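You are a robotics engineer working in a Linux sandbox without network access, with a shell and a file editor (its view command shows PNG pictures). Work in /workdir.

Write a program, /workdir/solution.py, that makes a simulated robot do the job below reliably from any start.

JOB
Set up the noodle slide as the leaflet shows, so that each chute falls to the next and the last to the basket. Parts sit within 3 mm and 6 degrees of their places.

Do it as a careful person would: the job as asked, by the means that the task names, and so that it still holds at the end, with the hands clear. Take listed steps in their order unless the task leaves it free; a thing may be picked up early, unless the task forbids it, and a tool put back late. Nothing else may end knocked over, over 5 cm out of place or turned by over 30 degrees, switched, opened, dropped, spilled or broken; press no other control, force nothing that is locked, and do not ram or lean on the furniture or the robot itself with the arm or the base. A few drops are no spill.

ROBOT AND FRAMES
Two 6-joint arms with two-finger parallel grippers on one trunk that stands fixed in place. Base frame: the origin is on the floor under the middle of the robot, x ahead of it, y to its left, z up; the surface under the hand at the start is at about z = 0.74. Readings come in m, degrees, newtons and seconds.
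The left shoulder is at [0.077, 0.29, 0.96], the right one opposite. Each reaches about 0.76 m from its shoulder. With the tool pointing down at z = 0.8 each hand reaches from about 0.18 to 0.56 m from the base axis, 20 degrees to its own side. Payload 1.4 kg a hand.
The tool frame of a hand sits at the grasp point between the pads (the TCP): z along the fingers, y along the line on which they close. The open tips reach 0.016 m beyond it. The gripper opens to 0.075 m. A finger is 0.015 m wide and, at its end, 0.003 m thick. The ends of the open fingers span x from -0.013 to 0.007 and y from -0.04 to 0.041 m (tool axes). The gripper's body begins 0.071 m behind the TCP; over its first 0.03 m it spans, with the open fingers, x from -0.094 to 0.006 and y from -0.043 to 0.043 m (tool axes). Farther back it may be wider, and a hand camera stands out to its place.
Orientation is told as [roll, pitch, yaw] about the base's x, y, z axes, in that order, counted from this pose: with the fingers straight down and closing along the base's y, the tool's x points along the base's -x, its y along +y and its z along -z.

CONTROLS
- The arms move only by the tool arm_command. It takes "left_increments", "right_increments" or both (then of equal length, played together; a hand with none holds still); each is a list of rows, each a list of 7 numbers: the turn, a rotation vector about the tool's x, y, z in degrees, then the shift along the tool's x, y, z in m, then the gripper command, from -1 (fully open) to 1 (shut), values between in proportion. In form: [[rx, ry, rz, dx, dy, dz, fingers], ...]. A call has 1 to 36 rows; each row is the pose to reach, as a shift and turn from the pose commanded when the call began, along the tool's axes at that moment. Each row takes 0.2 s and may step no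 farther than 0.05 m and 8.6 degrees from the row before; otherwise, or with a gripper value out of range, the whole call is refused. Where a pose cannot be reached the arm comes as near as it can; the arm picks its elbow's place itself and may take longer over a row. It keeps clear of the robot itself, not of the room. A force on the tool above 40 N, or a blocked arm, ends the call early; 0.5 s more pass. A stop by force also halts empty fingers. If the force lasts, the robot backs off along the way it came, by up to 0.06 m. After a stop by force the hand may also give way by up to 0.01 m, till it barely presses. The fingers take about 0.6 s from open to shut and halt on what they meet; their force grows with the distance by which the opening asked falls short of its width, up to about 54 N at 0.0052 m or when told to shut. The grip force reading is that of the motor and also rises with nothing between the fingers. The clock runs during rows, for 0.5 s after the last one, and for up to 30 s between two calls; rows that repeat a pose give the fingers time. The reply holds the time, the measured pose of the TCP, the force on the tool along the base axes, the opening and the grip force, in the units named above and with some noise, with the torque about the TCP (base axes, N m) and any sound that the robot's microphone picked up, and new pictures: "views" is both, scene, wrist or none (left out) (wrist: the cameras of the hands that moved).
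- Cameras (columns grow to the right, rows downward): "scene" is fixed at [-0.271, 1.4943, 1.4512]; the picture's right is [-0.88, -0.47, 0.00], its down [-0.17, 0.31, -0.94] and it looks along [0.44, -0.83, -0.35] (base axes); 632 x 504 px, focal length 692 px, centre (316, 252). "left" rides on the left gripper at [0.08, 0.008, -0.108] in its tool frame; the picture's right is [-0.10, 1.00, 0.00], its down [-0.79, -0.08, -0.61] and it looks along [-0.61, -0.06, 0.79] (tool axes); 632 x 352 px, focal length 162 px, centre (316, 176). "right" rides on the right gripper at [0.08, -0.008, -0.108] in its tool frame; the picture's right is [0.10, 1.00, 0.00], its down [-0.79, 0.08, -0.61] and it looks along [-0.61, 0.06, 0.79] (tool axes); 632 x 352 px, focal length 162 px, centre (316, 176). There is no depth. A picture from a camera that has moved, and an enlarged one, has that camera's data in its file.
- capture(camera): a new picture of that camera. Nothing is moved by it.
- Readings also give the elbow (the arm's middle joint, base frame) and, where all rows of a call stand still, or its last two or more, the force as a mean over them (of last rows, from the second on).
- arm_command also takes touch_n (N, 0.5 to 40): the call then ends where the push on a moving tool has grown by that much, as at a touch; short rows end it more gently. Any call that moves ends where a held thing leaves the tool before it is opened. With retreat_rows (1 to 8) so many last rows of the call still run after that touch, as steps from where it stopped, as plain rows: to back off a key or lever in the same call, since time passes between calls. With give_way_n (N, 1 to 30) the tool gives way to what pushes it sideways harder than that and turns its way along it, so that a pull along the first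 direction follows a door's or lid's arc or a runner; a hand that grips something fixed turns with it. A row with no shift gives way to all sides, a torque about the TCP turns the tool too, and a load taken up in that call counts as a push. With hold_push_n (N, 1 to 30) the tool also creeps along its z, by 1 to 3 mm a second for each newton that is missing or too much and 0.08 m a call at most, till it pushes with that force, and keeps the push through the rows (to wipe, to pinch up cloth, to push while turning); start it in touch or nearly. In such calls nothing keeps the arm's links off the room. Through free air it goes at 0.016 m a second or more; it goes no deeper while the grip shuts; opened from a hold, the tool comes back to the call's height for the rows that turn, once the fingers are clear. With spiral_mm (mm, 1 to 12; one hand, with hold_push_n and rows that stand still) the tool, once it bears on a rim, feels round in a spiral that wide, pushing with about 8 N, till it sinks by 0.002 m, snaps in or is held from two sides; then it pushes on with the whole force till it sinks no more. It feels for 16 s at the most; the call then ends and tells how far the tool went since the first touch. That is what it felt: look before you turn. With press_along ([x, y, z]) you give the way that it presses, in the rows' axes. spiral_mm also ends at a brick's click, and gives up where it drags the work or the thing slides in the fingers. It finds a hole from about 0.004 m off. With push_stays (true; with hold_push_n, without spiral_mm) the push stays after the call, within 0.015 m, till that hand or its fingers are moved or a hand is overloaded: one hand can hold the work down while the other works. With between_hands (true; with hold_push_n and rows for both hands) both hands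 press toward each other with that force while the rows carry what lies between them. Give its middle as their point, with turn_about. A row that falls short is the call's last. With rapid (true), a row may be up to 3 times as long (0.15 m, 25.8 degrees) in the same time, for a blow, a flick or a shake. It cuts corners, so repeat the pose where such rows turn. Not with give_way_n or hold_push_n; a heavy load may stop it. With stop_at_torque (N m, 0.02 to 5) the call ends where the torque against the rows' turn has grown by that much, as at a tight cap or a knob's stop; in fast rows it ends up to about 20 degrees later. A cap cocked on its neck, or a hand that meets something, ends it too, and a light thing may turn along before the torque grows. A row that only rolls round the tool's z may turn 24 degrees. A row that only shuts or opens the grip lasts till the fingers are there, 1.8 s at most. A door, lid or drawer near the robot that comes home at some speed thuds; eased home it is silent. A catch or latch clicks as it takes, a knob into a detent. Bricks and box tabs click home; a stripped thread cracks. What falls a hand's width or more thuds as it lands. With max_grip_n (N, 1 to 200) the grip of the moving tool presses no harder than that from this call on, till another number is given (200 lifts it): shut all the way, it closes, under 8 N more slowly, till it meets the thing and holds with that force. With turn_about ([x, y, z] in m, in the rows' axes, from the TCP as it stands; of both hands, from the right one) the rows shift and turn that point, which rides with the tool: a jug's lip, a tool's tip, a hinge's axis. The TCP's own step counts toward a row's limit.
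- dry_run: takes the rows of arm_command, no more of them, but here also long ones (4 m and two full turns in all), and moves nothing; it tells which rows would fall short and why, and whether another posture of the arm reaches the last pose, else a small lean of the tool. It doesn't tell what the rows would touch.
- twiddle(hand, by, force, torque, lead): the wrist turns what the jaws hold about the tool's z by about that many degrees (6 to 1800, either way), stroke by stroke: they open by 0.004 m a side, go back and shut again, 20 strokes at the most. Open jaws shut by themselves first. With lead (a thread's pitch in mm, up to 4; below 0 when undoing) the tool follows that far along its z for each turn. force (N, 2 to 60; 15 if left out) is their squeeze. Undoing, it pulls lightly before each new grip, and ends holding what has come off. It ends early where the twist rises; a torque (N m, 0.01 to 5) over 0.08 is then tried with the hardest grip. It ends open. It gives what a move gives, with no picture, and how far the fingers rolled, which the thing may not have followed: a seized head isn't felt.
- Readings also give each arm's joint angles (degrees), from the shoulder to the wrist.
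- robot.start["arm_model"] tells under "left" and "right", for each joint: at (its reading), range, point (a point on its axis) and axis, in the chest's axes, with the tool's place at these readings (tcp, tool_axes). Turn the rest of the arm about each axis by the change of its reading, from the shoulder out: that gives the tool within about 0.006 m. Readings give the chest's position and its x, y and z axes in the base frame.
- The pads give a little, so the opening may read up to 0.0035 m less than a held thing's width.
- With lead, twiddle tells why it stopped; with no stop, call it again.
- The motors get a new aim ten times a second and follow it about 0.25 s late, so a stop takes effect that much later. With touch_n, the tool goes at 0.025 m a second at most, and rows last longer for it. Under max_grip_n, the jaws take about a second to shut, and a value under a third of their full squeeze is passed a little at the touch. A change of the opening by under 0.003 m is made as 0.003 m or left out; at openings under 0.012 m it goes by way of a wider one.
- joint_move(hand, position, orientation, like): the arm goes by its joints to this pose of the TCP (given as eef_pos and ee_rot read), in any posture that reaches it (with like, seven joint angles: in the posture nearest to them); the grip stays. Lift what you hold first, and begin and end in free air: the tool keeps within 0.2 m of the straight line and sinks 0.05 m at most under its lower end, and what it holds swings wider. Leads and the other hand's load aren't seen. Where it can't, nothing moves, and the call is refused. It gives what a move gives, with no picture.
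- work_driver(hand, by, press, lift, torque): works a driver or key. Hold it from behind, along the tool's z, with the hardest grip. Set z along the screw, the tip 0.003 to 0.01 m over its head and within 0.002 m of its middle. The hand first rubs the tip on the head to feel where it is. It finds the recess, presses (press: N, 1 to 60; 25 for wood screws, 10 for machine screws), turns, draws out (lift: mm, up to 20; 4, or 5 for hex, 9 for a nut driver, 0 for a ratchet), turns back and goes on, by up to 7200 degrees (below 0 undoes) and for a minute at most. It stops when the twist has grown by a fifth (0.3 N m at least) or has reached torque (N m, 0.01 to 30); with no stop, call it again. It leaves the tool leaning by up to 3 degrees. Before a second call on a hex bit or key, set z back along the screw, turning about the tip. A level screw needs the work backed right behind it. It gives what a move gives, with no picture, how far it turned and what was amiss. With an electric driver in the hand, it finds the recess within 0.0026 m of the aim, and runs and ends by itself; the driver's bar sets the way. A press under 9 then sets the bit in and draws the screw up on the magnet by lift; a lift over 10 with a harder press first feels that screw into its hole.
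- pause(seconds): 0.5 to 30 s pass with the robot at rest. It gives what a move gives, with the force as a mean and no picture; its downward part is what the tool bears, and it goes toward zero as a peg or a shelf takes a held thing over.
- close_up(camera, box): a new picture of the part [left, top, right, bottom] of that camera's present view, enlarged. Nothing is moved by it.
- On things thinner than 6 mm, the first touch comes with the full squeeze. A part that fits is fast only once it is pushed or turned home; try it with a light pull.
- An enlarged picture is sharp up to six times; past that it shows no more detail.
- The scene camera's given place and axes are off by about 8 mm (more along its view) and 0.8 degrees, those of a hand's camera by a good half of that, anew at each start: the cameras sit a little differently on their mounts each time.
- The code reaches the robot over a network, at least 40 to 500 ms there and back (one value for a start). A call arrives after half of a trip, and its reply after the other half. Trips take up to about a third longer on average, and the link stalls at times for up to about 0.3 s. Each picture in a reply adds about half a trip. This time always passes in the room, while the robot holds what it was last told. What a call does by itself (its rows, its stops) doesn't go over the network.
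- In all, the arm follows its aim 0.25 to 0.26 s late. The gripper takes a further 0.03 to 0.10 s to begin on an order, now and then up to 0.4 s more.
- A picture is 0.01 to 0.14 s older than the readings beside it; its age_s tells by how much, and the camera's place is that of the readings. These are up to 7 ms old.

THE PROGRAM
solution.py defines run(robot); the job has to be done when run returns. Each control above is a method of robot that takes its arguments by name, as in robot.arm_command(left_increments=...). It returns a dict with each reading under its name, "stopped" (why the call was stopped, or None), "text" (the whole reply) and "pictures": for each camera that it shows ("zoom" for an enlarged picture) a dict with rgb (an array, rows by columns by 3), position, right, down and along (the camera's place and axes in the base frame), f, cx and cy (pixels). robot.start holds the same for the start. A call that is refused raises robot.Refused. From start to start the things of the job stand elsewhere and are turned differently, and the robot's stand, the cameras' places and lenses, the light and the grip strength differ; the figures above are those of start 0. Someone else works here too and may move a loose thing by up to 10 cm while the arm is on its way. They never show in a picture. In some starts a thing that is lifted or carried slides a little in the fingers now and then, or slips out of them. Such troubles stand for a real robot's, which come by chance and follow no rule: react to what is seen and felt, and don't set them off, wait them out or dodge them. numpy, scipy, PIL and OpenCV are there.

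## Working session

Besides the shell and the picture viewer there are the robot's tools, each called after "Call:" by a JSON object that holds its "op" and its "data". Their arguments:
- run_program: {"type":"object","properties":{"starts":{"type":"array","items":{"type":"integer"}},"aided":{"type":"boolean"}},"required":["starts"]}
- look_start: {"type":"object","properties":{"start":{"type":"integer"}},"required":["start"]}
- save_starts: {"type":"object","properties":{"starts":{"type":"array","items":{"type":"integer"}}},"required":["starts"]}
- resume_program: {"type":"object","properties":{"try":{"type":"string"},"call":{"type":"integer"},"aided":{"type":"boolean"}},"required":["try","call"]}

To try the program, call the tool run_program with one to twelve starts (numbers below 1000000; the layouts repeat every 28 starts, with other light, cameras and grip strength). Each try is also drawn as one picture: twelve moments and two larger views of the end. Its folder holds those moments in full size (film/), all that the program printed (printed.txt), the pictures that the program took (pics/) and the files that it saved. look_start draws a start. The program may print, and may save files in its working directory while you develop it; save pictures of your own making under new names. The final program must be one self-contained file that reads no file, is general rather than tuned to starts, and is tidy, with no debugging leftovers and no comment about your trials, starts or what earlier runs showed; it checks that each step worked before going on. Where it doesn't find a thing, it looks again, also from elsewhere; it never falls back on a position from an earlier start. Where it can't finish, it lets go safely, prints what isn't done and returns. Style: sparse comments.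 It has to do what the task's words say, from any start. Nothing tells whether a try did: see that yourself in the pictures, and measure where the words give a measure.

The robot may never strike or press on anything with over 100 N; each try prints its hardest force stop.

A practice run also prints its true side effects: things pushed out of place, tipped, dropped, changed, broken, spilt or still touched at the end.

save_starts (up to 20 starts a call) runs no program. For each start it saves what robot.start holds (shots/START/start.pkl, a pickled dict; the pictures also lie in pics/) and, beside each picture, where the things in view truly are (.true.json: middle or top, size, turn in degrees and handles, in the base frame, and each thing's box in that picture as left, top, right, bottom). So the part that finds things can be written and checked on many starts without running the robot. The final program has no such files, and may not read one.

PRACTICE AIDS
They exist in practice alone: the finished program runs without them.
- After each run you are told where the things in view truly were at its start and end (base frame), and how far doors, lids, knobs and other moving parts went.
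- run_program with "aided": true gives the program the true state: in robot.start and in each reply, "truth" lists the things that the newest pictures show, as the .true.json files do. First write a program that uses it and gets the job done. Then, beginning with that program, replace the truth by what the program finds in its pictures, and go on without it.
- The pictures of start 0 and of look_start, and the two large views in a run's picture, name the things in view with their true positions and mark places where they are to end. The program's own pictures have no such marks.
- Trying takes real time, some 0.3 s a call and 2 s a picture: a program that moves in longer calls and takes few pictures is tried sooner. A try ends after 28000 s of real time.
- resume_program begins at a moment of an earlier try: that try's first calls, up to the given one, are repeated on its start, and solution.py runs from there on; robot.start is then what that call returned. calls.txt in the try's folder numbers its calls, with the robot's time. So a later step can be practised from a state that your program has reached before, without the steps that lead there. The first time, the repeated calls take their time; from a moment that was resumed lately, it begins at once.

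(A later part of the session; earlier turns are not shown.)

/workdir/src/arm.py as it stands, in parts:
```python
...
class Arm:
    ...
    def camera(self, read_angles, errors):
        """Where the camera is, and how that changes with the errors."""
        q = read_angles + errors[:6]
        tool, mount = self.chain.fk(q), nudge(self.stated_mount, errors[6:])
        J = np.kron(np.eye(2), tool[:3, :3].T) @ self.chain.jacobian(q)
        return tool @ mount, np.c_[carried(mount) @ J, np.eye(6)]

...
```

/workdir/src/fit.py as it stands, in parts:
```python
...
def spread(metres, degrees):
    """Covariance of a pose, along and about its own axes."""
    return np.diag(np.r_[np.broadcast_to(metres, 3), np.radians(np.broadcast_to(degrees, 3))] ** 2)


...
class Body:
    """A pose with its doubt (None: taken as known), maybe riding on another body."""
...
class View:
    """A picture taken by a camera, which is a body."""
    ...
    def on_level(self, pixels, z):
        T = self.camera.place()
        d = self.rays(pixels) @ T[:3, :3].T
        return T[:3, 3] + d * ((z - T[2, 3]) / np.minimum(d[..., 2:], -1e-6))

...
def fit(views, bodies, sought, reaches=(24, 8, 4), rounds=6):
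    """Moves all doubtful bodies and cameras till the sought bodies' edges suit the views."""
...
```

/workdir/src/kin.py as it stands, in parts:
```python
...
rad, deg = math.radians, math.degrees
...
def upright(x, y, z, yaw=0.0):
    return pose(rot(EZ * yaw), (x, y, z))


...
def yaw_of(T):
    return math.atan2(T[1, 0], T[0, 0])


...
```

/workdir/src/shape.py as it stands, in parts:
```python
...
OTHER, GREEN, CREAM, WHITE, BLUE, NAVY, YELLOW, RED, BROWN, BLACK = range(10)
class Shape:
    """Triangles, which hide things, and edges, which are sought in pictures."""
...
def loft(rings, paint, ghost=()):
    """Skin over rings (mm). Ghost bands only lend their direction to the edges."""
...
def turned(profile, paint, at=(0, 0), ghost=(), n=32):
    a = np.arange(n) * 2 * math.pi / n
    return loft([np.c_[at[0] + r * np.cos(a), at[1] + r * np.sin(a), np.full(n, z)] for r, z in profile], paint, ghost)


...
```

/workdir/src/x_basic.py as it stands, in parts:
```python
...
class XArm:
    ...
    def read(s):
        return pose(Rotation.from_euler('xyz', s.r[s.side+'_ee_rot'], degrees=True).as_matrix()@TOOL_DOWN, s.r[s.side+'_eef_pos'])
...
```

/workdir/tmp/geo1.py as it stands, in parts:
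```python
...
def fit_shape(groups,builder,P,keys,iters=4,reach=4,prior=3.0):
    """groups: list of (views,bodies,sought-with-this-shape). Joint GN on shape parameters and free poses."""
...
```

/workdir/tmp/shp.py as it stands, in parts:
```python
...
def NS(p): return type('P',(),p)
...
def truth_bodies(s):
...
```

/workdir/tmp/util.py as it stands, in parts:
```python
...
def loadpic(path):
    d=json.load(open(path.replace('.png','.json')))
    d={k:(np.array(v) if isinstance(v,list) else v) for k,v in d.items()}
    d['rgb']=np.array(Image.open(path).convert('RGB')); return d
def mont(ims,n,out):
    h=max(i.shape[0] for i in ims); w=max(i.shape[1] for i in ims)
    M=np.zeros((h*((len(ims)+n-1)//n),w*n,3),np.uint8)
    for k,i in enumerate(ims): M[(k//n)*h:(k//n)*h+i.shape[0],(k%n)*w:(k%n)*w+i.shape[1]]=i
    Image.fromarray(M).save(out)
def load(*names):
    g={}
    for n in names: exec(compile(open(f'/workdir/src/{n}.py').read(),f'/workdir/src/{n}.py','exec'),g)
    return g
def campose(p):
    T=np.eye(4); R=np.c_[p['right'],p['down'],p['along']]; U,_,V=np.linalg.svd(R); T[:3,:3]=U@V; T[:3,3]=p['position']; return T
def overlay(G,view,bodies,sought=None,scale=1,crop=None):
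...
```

View /workdir/tmp/a.png

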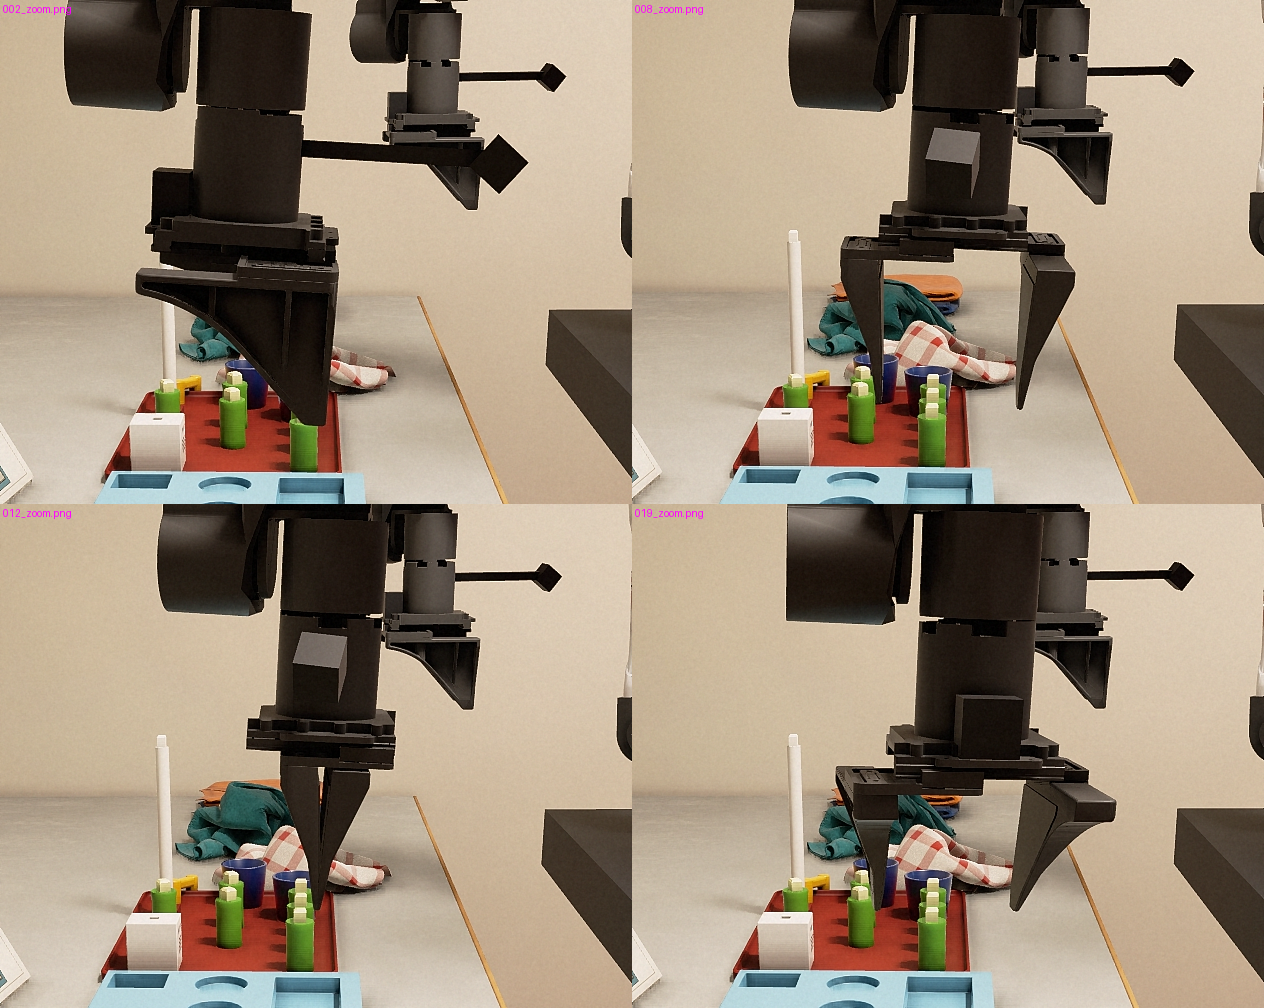

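```bash
cd /workdir && grep -v "^sight" runs/012_start0/log.txt | cut -c1-230 | head -60; cat > tmp/sp.py <<'E'
from shp import *
log=pickle.load(open('/workdir/runs/012_start0/log.pkl','rb'))
L=[l for l in log if l[0]=='spout']
PS=dict(r=9.5,h=26,L=40,rn=6,zn=0.5,hn=26,bw=5,b0=15,b1=25,c=1.2)
def spout_shape(p):
    p=NS(p); k=1.0
    bar=[[(x,j*(p.bw-a),z) for j,a,z in ((1,k,p.b0),(1,0,p.b0+k),(1,0,p.b1-k),(1,k,p.b1),(-1,k,p.b1),(-1,0,p.b1-k),(-1,0,p.b0+k),(-1,k,p.b0))] for x in (p.r-3,p.L-1)]
    S=Shape(turned([(0,0),(p.r,0),(p.r,p.h-p.c),(p.r-p.c,p.h),(0,p.h)],YELLOW),turned([(0,p.zn),(p.rn-p.c,p.zn),(p.rn,p.zn+p.c),(p.rn,p.hn-p.c),(p.rn-p.c,p.hn),(0,p.hn)],YELLOW,(p.L,0)),loft(bar,YELLOW))
    S.crease[:]=False
    return S
S=spout_shape(PS)
views=[View(l[1],Body(l[2],spread(.001,.25))) for l in L]
best=None
for yaw in (80,100):
  for dy in (-0.02,-0.01):
    for v,l in zip(views,L): v.camera.T=l[2]
    b=Body(upright(L[0][3][0],L[0][3][1]+dy,0.74,rad(yaw)),spread([.02,.02,.003],[.1,.1,15]),S)
    fit(views,[b],[b],(60,30,12,6)); print(b.match,b.T[:3,3],deg(yaw_of(b.T)))
    if best is None or b.match>best[0]: best=(b.match,b,[v.camera.T for v in views])
b=best[1]
for v,T in zip(views,best[2]): v.camera.T=T; v.camera.doubt=spread(.0006,.15)
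b.doubt=spread([.01,.01,.001],[.1,.1,5])
P=PS
for reach in (12,8,5,4): P=fit_shape([(views,[b],[b])],spout_shape,P,[k for k in P if k!='c'],reach=reach,iters=3,prior=1.)
print(b.T[:3,3])
mont([overlay(G,v,[b]) for v in views[:4]],2,'a.png')
E
cd tmp && python3 sp.py
```

```text
errors [-0.   -0.48  0.7  -1.66 -0.73  2.36] [ 0.9  2.7  0.2  0.1 -0.1  0.1] base [506.55  35.54 740.  ] -90.97104351390149
errors [ 0.05 -0.08  0.11 -0.55  0.53 -1.55] [ 3.5 -3.1 -5.3 -0.  -0.2 -0.4] base [503.42  28.77 740.  ] -91.52043781232388
spout [ 0.64 -0.27  0.76]
post 0.9520958083832335 [ 0.5  2.1 -0.2 -0.  -0.1 -0.4]
[(3.5, np.float64(1.1)), (1.4, np.float64(-0.8)), (2.8, np.float64(2.0)), (2.5, np.float64(-1.4)), (0.5, np.float64(0.0))]
width 0.0256 54.1
--- try 0 0 0
stereo 0.72 0.92 slid [-1.1  1.8  1.1 -0.1 -0.2 -0.1] cams [-1.2 -2.1  0.9  0.  -0.1 -0.1] [ 0.2 -1.7 -0.8 -0.1  0.2  0. ] est [432.91  67.54 817.22] 0.1 true [0.434, 0.068, 0.817] 0
[(2.6, np.float64(1.0)), (1.7, np.float64(2.7)), (2.8, np.float64(-1.9)), (1.3, np.float64(0.8)), (0.2, np.float64(0.1))]
0.012 [ 1.2 -1.4 12.7 -0.5 -0.3  0.7] [2.1 3.4 2.8]
0.008 [ 1.   0.3  6.6 -0.  -0.1  0.5] [-0.9 -0.2  1. ]
0.004 [ 0.1 -0.2  4.4 -0.1 -0.2  0.6] [-4.8 -5.5 -0.1]
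-0.001 [ 1.3 -0.3 -0.4 -0.1 -0.3  0.6] [0.5 0.9 7. ]
stereo 0.49 0.89 slid [-0.   1.4 -0.1  0.8 -0.1 -0.2] cams [-0.7 -1.8  0.7 -0.1 -0.1  0. ] [-0.6 -1.8 -0.4 -0.1  0.3  0. ] est [430.2   66.15 793.21] 0.8 true [0.43, 0.066, 0.793] 0
--- try 1.2 0 0
stereo 0.68 0.92 slid [ 0.2 -1.7  0.2 -0.8  0.   0.8] cams [ 0.2 -3.4  1.   0.  -0.  -0.2] [ 0.8 -1.3 -0.6 -0.   0.2  0.1] est [427.79  64.47 810.66] 0.7 true [0.428, 0.065, 0.81] 1
[(2.3, np.float64(1.8)), (1.0, np.float64(1.0)), (1.3, np.float64(-2.0)), (1.1, np.float64(0.6)), (0.9, np.float64(0.2)), (2.2, np.float64(0.7)), (1.8, np.float64(-1.4)), (4.0, np.float64(2.7)), (2.4, np.float64(-1.5))]
0.012 [ 2.6 -1.  11.4 -0.6 -0.3  0.6] [ 0.3 -0.8  1.4]
0.008 [ 2.5 -1.   9.7 -0.5 -0.3  0.6] [-0.7  0.4 10.5]
0.004 [ 2.2 -1.   8.8 -0.3 -0.2  0.7] [-1.9 -1.6 16.5]
stereo 0.61 0.92 slid [-0.   0.1 -0.1 -0.1  0.  -0.3] cams [-0.8 -0.6  0.1 -0.3  0.   0.1] [-0.1 -1.1 -0.1 -0.1  0.2  0.1] est [430.61  63.85 804.96] 0.2 true [0.431, 0.065, 0.805] 0
--- try 0 -1.2 5
stereo 0.64 0.93 slid [-0.  -0.1  0.   0.   0.   0.2] cams [-0.8 -3.3  1.7  0.1 -0.  -0.1] [ 0.1 -1.6 -0.7 -0.1  0.2  0.1] est [429.33  64.91 809.76] 0.4 true [0.43, 0.066, 0.809] 0
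[(3.7, np.float64(-2.9)), (1.6, np.float64(1.3)), (1.5, np.float64(-1.4)), (4.0, np.float64(3.0)), (1.5, np.float64(-1.1)), (3.4, np.float64(3.1)), (1.7, np.float64(-1.0)), (1.5, np.float64(-0.3)), (1.1, np.float64(-0.8))]
0.012 [ 1.6 -2.1 11.9 -0.  -0.3  4.3] [ 3.2  4.6 -1.7]
0.008 [-0.6 -0.4  9.4  0.1 -0.4  4.3] [-4.3 -6.5  1.9]
0.004 [ 0.9 -0.4  8.4  0.5 -0.1  4.3] [2.3 2.9 5. ]
stereo 0.43 0.92 slid [  0.3  -1.6  -3.8 -10.8  -1.6  -1.3] cams [-0.9 -2.3  1.  -0.1 -0.  -0. ] [-0.1 -1.5 -0.5 -0.1  0.2  0. ] est [433.66  66.69 798.52] 10.3 true [0.43, 0.067, 0.803] 1
--- try 0 2 0
stereo 0.47 0.94 slid [ 0.2  0.7  2.3  3.  -0.   0.7] cams [-1.4 -3.2  0.6  0.2 -0.  -0.2] [-0.2 -1.9 -0.5 -0.1  0.2  0.3] est [426.8   62.17 812.5 ] 2.1 true [0.424, 0.062, 0.813] 10
[(2.2, np.float64(2.5)), (4.2, np.float64(-3.8)), (1.8, np.float64(-1.7)), (2.2, np.float64(2.0)), (4.0, np.float64(-3.2)), (1.5, np.float64(0.9)), (3.2, np.float64(-2.0)), (2.1, np.float64(-1.6)), (2.2, np.float64(1.8))]
0.012 [ 0.5  0.6 11.1  0.3 -0.6  0.6] [0.2 0.1 1.3]
0.008 [ 2.3  1.6  8.7 -0.1 -1.   0.4] [-5.9 -5.   4.3]
0.004 [ 1.8 -0.5  2.5  0.  -1.   0.6] [-1.  -0.6  3.7]
-0.001 [ 2.8  1.   1.2  0.  -0.9  0.3] [-3.  -2.3  6.8]
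stereo 0.54 0.84 slid [-0.1  0.5 -2.8 -3.6 -0.5 -2.1] cams [ 0.1 -1.5 -0.6 -0.   0.1 -0.1] [ 0.9 -0.9  0.1 -0.1  0.1  0.1] est [431.32  66.43 793.01] 3.6 true [0.426, 0.066, 0.797] 8
--- try -2 0 0
stereo 0.35 0.93 slid [-0.2 -0.2  1.9  4.9  1.   2.8] cams [-0.6 -2.7  1.4  0.2 -0.1 -0.1] [ 0.3 -1.7 -0.7 -0.   0.3  0.2] est [429.09  66.67 810.76] 3.9 true [0.422, 0.062, 0.813] 11
[(1.8, np.float64(1.6)), (0.7, np.float64(-1.0)), (1.0, np.float64(1.6)), (1.0, np.float64(0.5)), (1.7, np.float64(-1.2)), (2.3, np.float64(1.1)), (3.7, np.float64(-2.4)), (0.7, np.float64(-0.2)), (1.5, np.float64(-1.1))]
0.012 [-1.9  1.  12.3  0.2 -0.7  0.4] [-2.3 -2.1  0.4]
0.008 [-1.4 -1.4  8.5 -0.  -0.9  0.5] [-0.7  1.   6.2]
0.004 [-0.4  0.   7.2  0.4 -0.7  0.5] [-1.3  0.1 14.7]
stereo 0.34 0.9 slid [ 0.2 -0.2 -0.6 -1.8 -0.4  0. ] cams [ 0.7 -0.8  0.3 -0.2  0.1 -0.1] [ 1.3 -1.1 -0.1 -0.1  0.1  0.2] est [429.29  69.35 802.38] 1.4 true [0.421, 0.065, 0.805] 7
--- try 0 -3.5 0
stereo 0.37 0.91 slid [ 0.1 -1.3 -0.2 -1.5 -0.  -0.3] cams [ 0.4 -3.4  1.2  0.1  0.1 -0.2] [ 1.  -1.7 -0.3 -0.1  0.2  0.3] est [431.59  70.89 808.83] 1.8 true [0.424, 0.067, 0.812] 8
[(3.9, np.float64(-4.4)), (1.6, np.float64(-0.3)), (0.3, np.float64(-0.4))]
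0.012 [ 1.7 -4.5  9.2 -0.7  0.7 -0.4] [-0.2  0.4  2.3]
0.008 [-0.5 -4.   7.2 -0.6  0.8 -0.2] [-3.6 -4.3  1.1]
0.004 [ 1.4 -2.3  4.8 -0.7  0.5 -0.6] [-2.  -2.9  1.2]
-0.001 [ 0.1 -3.3  0.2 -0.3  0.8 -0.4] [-1.5 -2.2  6.7]
push [ 0.4 -2.9 -2.1 -0.1  0.6 -0.2] [-3.8 -4.1 11. ]
push [ 0.7 -2.5 -3.5 -0.1  0.3  0. ] [-5.9 -5.2 12.8]
push [ 1.  -2.3 -4.6  0.   0.2  0.1] [-2.5 -2.9 13.9]
push [ 1.3 -1.8 -5.5  0.3  0.   0.2] [-4.8 -5.1 18.7]
stereo 0.55 0.9 slid [-0.   0.9 -0.5  0.1 -0.1  0.5] cams [ 0.2  0.1  0.4 -0.3  0.1 -0.1] [ 0.9 -1.1  0.3 -0.1  0.2  0.2] est [429.45  65.75 791.2 ] 0.8 true [0.422, 0.061, 0.794] 9
--- try 0 3.5 0
OFF (0.012208719459214186, 0.047862463223757444)
0.1405550581915846 [ 0.6593 -0.29    0.7311] 86.43498674321444
0.373109243697479 [ 0.643  -0.2699  0.7462] 86.09936915097295
0.13232682060390763 [ 0.6589 -0.29    0.7288] 90.85524897103845
0.3730355665839537 [ 0.6421 -0.2697  0.7469] 86.16728560810944
rms 1.338 r=10.24(0.04) h=24.40(0.11) L=39.34(0.14) rn=6.24(0.05) zn=-2.81(0.14) hn=22.48(0.14) bw=5.17(0.08) b0=12.94(0.12) b1=22.39(0.13)
rms 0.768 r=10.42(0.04) h=23.80(0.11) L=39.65(0.14) rn=6.17(0.06) zn=-4.07(0.16) hn=21.56(0.14) bw=4.98(0.08) b0=11.95(0.12) b1=21.84(0.14)
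rms 0.562 r=10.50(0.04) h=23.53(0.12) L=39.96(0.15) rn=6.08(0.07) zn=-4.60(0.20) hn=21.17(0.15) bw=4.92(0.08) b0=11.49(0.13) b1=21.61(0.14)
rms 0.512 r=10.55(0.04) h=23.38(0.12) L=40.22(0.15) rn=6.16(0.07) zn=-4.67(0.21) hn=20.88(0.15) bw=4.93(0.08) b0=11.26(0.13) b1=21.44(0.14)
[ 0.6415 -0.27    0.747 ]
```

View /workdir/tmp/a.png

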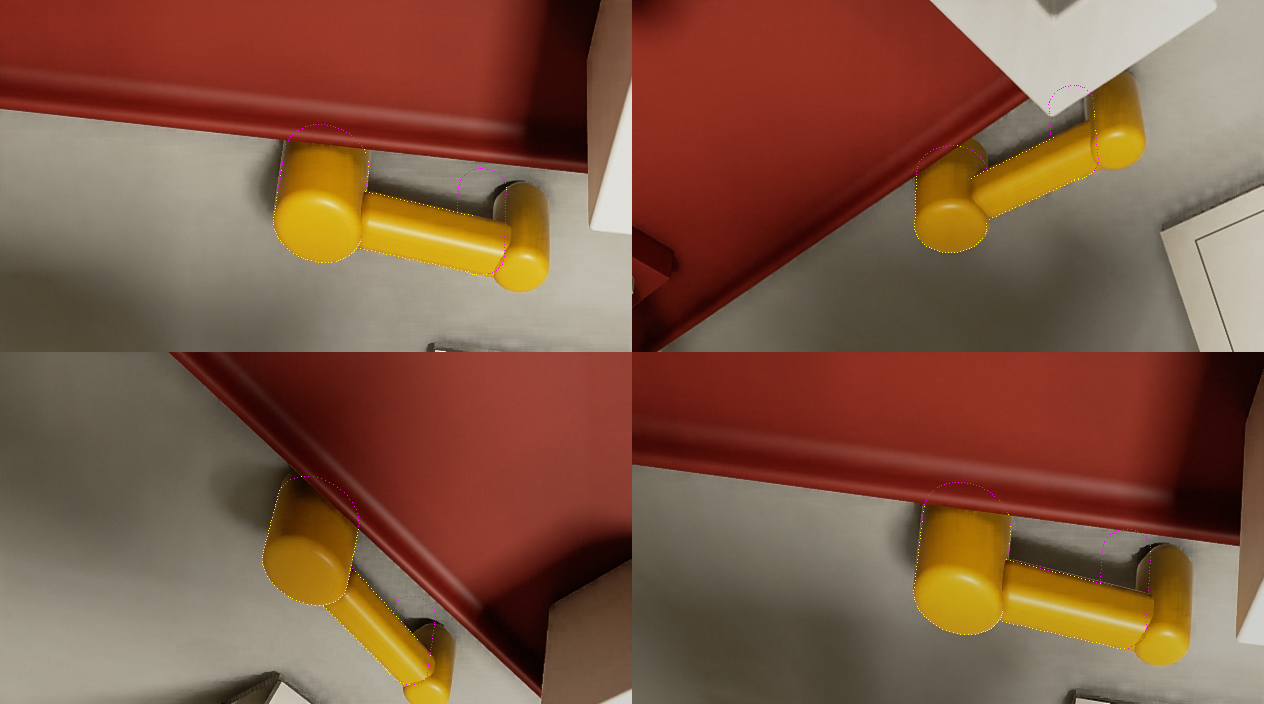

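```bash
cd /workdir/tmp && sed -i 's/^PS=dict(r=9.5.*/PS=dict(r=10.5,h=30,L=50,rn=6.5,zn=0.5,hn=30,bw=5,b0=18,b1=28,c=1.2)/; s/upright(L\[0\]\[3\]\[0\],L\[0\]\[3\]\[1\]+dy,0.74,rad(yaw)),spread(\[.02,.02,.003\]/upright(0.642,-0.27,0.74,rad(86)),spread([.003,.003,.002]/; s/(60,30,12,6)/(20,12,6)/' sp.py && cat >> sp.py <<'E'
vs=[]
for n in ('011','012'):
    p=loadpic(f'/workdir/runs/003_start7/pics/{n}_zoom.png'); print(p['f'],p['position'])
E
python3 sp.py | tail -5
```

```text
rms 0.533 r=10.48(0.04) h=28.79(0.14) L=50.76(0.17) rn=7.06(0.04) zn=1.86(0.14) hn=27.88(0.16) bw=4.86(0.07) b0=16.59(0.13) b1=26.81(0.15)
rms 0.476 r=10.50(0.04) h=28.68(0.14) L=50.84(0.17) rn=7.08(0.04) zn=1.70(0.15) hn=27.77(0.16) bw=4.86(0.07) b0=16.43(0.14) b1=26.71(0.15)
[ 0.641  -0.2685  0.743 ]
4053.7 [0.0196 0.7597 1.1002]
4053.7 [0.0196 0.7597 1.1002]
```

View /workdir/tmp/a.png

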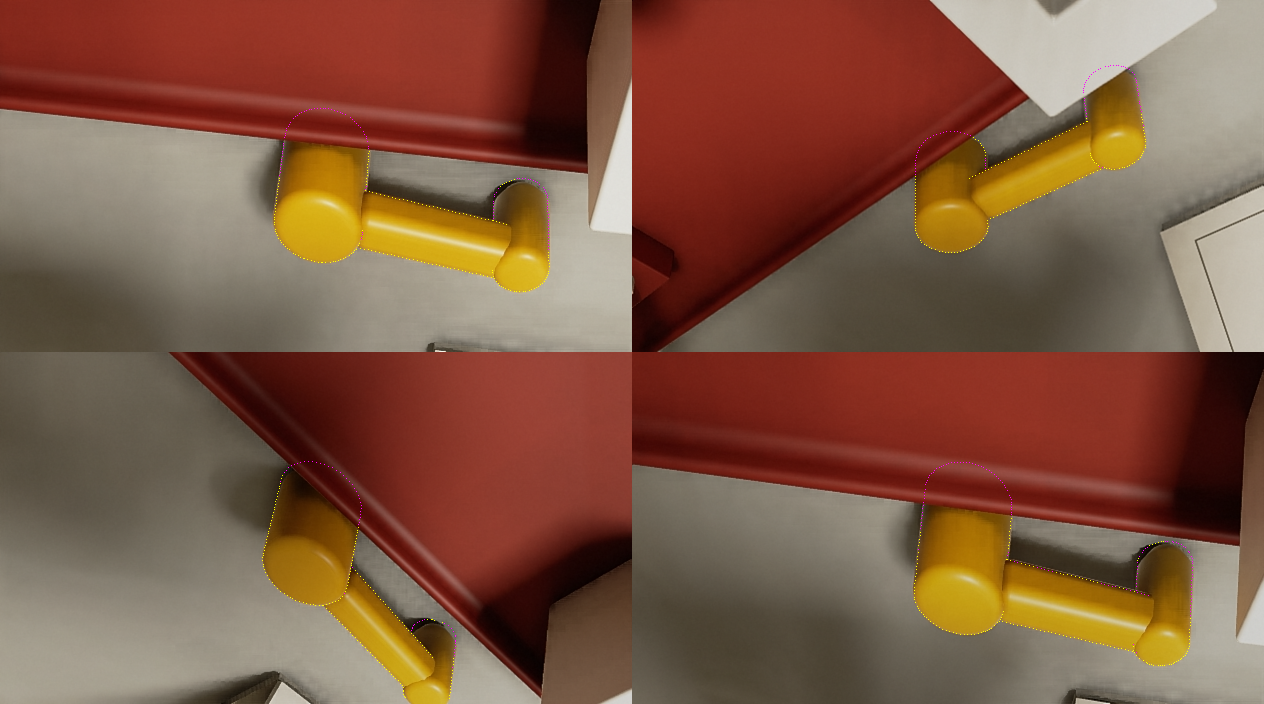

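```bash
cd /workdir/tmp && cat > sp2.py <<'E'
exec(open('sp.py').read().split('S=spout_shape(PS)')[0])
PS=dict(r=10.5,h=28.7,L=50.5,rn=7,zn=1.7,hn=27.8,bw=4.9,b0=16.5,b1=26.7,c=1.2)
b7=truth_bodies(7)
res=pickle.load(open('shapes.pkl','rb'))
for b in b7: b.shape=B[b.name][0](res[b.name]); b.doubt=None
ps=[loadpic(f'/workdir/runs/003_start7/pics/{n}_zoom.png') for n in ('011','012')]
p0=loadpic('/workdir/runs/003_start7/pics/000_scene.png'); cam=Body(campose(p0),spread(.01,1)); v0=View(p0,cam)
fit([v0],b7,b7,(12,6,4)); vs=[View(p,cam,v0.grey) for p in ps]; cam.doubt=spread(.003,.3)
fit(vs,b7,b7,(20,10,5)); print([(b.name[:4],round(b.match,2),b.seen) for b in b7])
cam.doubt=None
foot=vs[1].on_level([(927-853)*632/426.7,(1266-1020)*504/340],0.745); print(foot)
best=None
for yaw in range(60,180,20):
    s=Body(upright(*foot,rad(yaw)),spread([.01,.01,.0002],[.1,.1,15]),spout_shape(PS)); fit(vs,b7+[s],[s],(24,10,5)); print(yaw,s.match,deg(yaw_of(s.T)))
    if best is None or s.match>best.match: best=s
s=best; s.doubt=spread([.01,.01,.0002],[.1,.1,5])
P=PS
for reach in (12,8,5): P=fit_shape([(vs,b7+[s],[s])],spout_shape,P,['h','b0','b1'],reach=reach,iters=3,prior=1.)
R=[b for b in b7 if b.name=='riser pipe'][0]; print(R.T[:3,3])
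mont([overlay(G,v,b7+[s]) for v in vs],2,'a.png')
E
python3 sp2.py; python3 - <<'E'
import json
for s in (0,11):
  for t in json.load(open(f'/workdir/shots/{s}/pics/000_scene.true.json'))['things']:
    if t['name'] in('riser pipe','water pump','noodle basket','spring onion dish','dipping cup','bamboo chute'): print({k:v for k,v in t.items() if k!='box'})
  break
E
```

```text
[('nood', np.float64(0.85), 207), ('post', np.float64(0.99), 144), ('bamb', 0.0, 0), ('post', np.float64(0.98), 144), ('post', np.float64(0.98), 147), ('bamb', 0.0, 0), ('post', np.float64(0.87), 191), ('post', np.float64(0.9), 136), ('post', np.float64(0.97), 134), ('bamb', 0.0, 0), ('dipp', np.float64(0.86), 116), ('dipp', np.float64(0.94), 152), ('nood', 0.0, 0), ('spri', 0.0, 0), ('wate', np.float64(0.49), 240), ('rise', np.float64(0.51), 249)]
[ 0.497  -0.3854  0.745 ]
60 0.7453874538745388 44.050421837620995
80 0.3861111111111111 74.0936633046211
100 0.3915343915343915 97.44274303480044
120 0.4245810055865922 114.05263797834323
140 0.5255813953488372 145.70841354706837
160 0.42023346303501946 139.164272519631
rms 0.968 h=28.06(0.08) b0=16.51(0.12) b1=26.09(0.12)
rms 0.693 h=28.14(0.08) b0=16.40(0.12) b1=25.94(0.12)
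rms 0.417 h=28.15(0.08) b0=16.47(0.13) b1=25.99(0.12)
[ 0.531 -0.472  0.745]
{'name': 'bamboo chute', 'centre': [0.458, 0.307, 0.77], 'size': [0.172, 0.04, 0.051], 'yaw': -92.0, 'tilt': 0, 'foot_top_z': [0.745, 0.796]}
{'name': 'bamboo chute', 'centre': [0.532, 0.304, 0.77], 'size': [0.172, 0.04, 0.051], 'yaw': -92.0, 'tilt': 0, 'foot_top_z': [0.745, 0.796]}
{'name': 'bamboo chute', 'centre': [0.689, 0.356, 0.765], 'size': [0.172, 0.04, 0.051], 'yaw': -10.0, 'tilt': 0, 'foot_top_z': [0.74, 0.791]}
{'name': 'dipping cup', 'centre': [0.445, -0.37, 0.77], 'size': [0.054, 0.054, 0.05], 'yaw': -90.0, 'tilt': 0, 'foot_top_z': [0.745, 0.795]}
{'name': 'dipping cup', 'centre': [0.507, -0.432, 0.77], 'size': [0.054, 0.054, 0.05], 'yaw': -90.0, 'tilt': 0, 'foot_top_z': [0.745, 0.795]}
{'name': 'noodle basket', 'centre': [0.554, 0.471, 0.764], 'size': [0.085, 0.056, 0.038], 'yaw': -92.0, 'tilt': 0, 'foot_top_z': [0.745, 0.783]}
{'name': 'spring onion dish', 'centre': [0.469, 0.474, 0.757], 'size': [0.045, 0.045, 0.024], 'yaw': -92.0, 'tilt': 0, 'foot_top_z': [0.745, 0.769]}
{'name': 'water pump', 'centre': [0.583, -0.19, 0.77], 'size': [0.04, 0.05, 0.05], 'yaw': -90.0, 'tilt': 0, 'foot_top_z': [0.745, 0.795]}
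{'name': 'riser pipe', 'centre': [0.592, -0.375, 0.848], 'size': [0.015, 0.015, 0.205], 'yaw': -90.0, 'tilt': 0, 'foot_top_z': [0.745, 0.95]}
```

View /workdir/tmp/a.png

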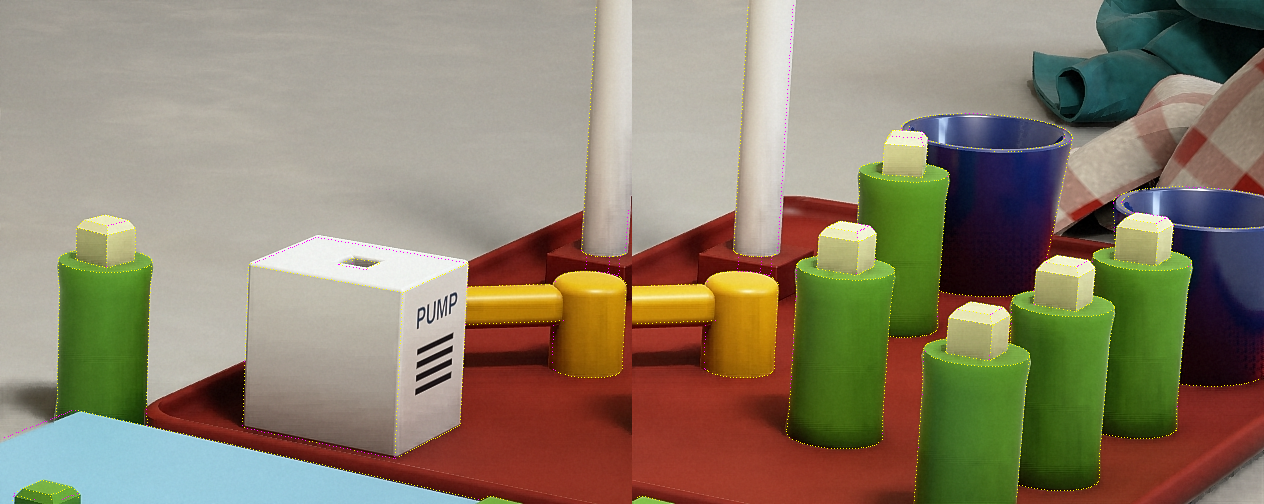

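```bash
cd /workdir && cat src/x6.py; cut -c1-200 runs/013_start0/log.txt | head -50; tail -3 runs/013_start0/calls.txt | cut -c1-200
```

```text
def run(robot):
    x=X(robot); W,A=x.arms; x.park(W); res={}
    rng=np.random.default_rng(1)
    for name,T0 in (('a',pose(hand_axes(rad(25),rad(25)),(0.43,0.05,0.86))),('b',pose(hand_axes(rad(30),rad(45)),(0.58,0.03,0.93)))):
        x.go(A,T0,rest=2)
        def rec(m,T): res.setdefault((name,m),[]).append(np.r_[1000*(A.reading[:3,3]-T[:3,3]),np.degrees(A.read_angles-A.chain.ik(T))])
        def dith(T,amps,pat=np.array([1,1,-1,1,1,1])):
            q=A.chain.ik(T); return [A.chain.fk(q+A.PLAY*pat*a) for a in amps]
        for k in range(8):
            T=moved(T0,np.r_[rng.normal(size=2)*0.0015,0]); up=moved(T,[0,0,0.02])
            for n in (2,10):
                A.send([up]*3+[blend(up,T,(i+1)/n) for i in range(n)]+[T]*2); rec(f'desc{n}',T)
            A.send([moved(T,[0,0,-0.003]),moved(T,[0,0,-0.003])]); rec('more3',T)
            A.send([up]*3+[blend(up,T,.5),T]+dith(T,[(-1)**i*a for i,a in enumerate(np.linspace(4,0,20))])+[T]*2); rec('fast4',T)
            A.send([up]*3+[blend(up,T,.5),T]+dith(T,[(-1)**i*a for i,a in enumerate(np.linspace(2.5,0,20))])+[T]*2); rec('fast2.5',T)
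            A.send([up]*3+[blend(up,T,.5),T]+dith(T,[(-1)**(i//2)*a for i,a in enumerate(np.linspace(2.5,0.3,28))])+[T]*2); rec('slow',T)
            D=moved(T,[0,0,-0.005]); A.send([dith(blend(T,D,min(1,(i+1)/10)),[(-1)**i*2.0*min(1,(18-i)/8)])[0] for i in range(18)]+[D]); rec('dithdesc',D)
    for k,v in res.items():
        v=np.array(v); x.p(k,'mean',v.mean(0),'sd',v.std(0))
('a', 'desc2') mean [-1.35 -1.25  2.79 -0.02 -0.42  0.05  0.56 -0.09 -0.06] sd [0.48 0.27 0.46 0.03 0.14 0.29 0.22 0.17 0.21]
('a', 'desc10') mean [-1.4  -1.03  2.4   0.01 -0.36  0.02  0.53 -0.09 -0.08] sd [0.45 0.29 0.43 0.06 0.17 0.29 0.26 0.18 0.21]
('a', 'more3') mean [-0.99 -0.68 -0.1  -0.   -0.16  0.27  0.02 -0.09 -0.06] sd [0.29 0.42 0.4  0.03 0.13 0.3  0.24 0.15 0.21]
('a', 'fast4') mean [-0.64 -0.37 -0.35  0.   -0.11  0.27 -0.11 -0.06 -0.  ] sd [0.97 0.69 0.86 0.06 0.06 0.25 0.09 0.06 0.06]
('a', 'fast2.5') mean [ 0.03  0.1   0.35  0.   -0.07  0.07 -0.07  0.01  0.07] sd [0.83 0.5  0.89 0.04 0.04 0.23 0.08 0.07 0.08]
('a', 'slow') mean [-0.79 -0.44 -0.62  0.   -0.08  0.26 -0.07 -0.08  0.  ] sd [0.79 0.65 0.92 0.04 0.04 0.18 0.09 0.06 0.08]
('a', 'dithdesc') mean [ 0.05  0.41  0.81  0.01 -0.06 -0.06  0.03 -0.05  0.02] sd [1.19 1.04 1.28 0.05 0.11 0.31 0.16 0.05 0.04]
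('b', 'desc2') mean [-1.94 -1.72 -0.83 -0.01 -0.17  0.19  0.57  0.13  0.06] sd [0.44 0.45 2.45 0.05 0.24 0.41 0.32 0.15 0.19]
('b', 'desc10') mean [-1.68 -1.37 -0.34  0.01 -0.04 -0.15  0.76  0.12  0.06] sd [0.19 0.57 1.52 0.05 0.14 0.14 0.12 0.17 0.2 ]
('b', 'more3') mean [-1.88 -1.41 -3.64  0.02 -0.08  0.64  0.04  0.13  0.06] sd [0.5  0.35 1.61 0.04 0.16 0.21 0.15 0.15 0.18]
('b', 'fast4') mean [-0.53 -0.58 -0.44  0.   -0.07  0.14  0.08  0.07 -0.07] sd [1.09 0.49 1.91 0.04 0.14 0.36 0.18 0.07 0.05]
('b', 'fast2.5') mean [-1.   -0.71 -1.4   0.02 -0.01  0.14  0.2   0.09 -0.  ] sd [0.87 0.59 1.75 0.03 0.11 0.36 0.2  0.04 0.05]
('b', 'slow') mean [-0.74 -0.6  -0.95  0.   -0.02  0.12  0.16  0.03 -0.03] sd [0.54 0.44 0.96 0.02 0.09 0.21 0.16 0.04 0.09]
('b', 'dithdesc') mean [-0.48 -0.23  0.29  0.02 -0.07  0.01  0.15  0.07  0.  ] sd [1.1  0.77 2.14 0.03 0.08 0.36 0.12 0.04 0.08]
113 516.7 s arm_command
114 524.6 s arm_command
115 529.2 s arm_command
```

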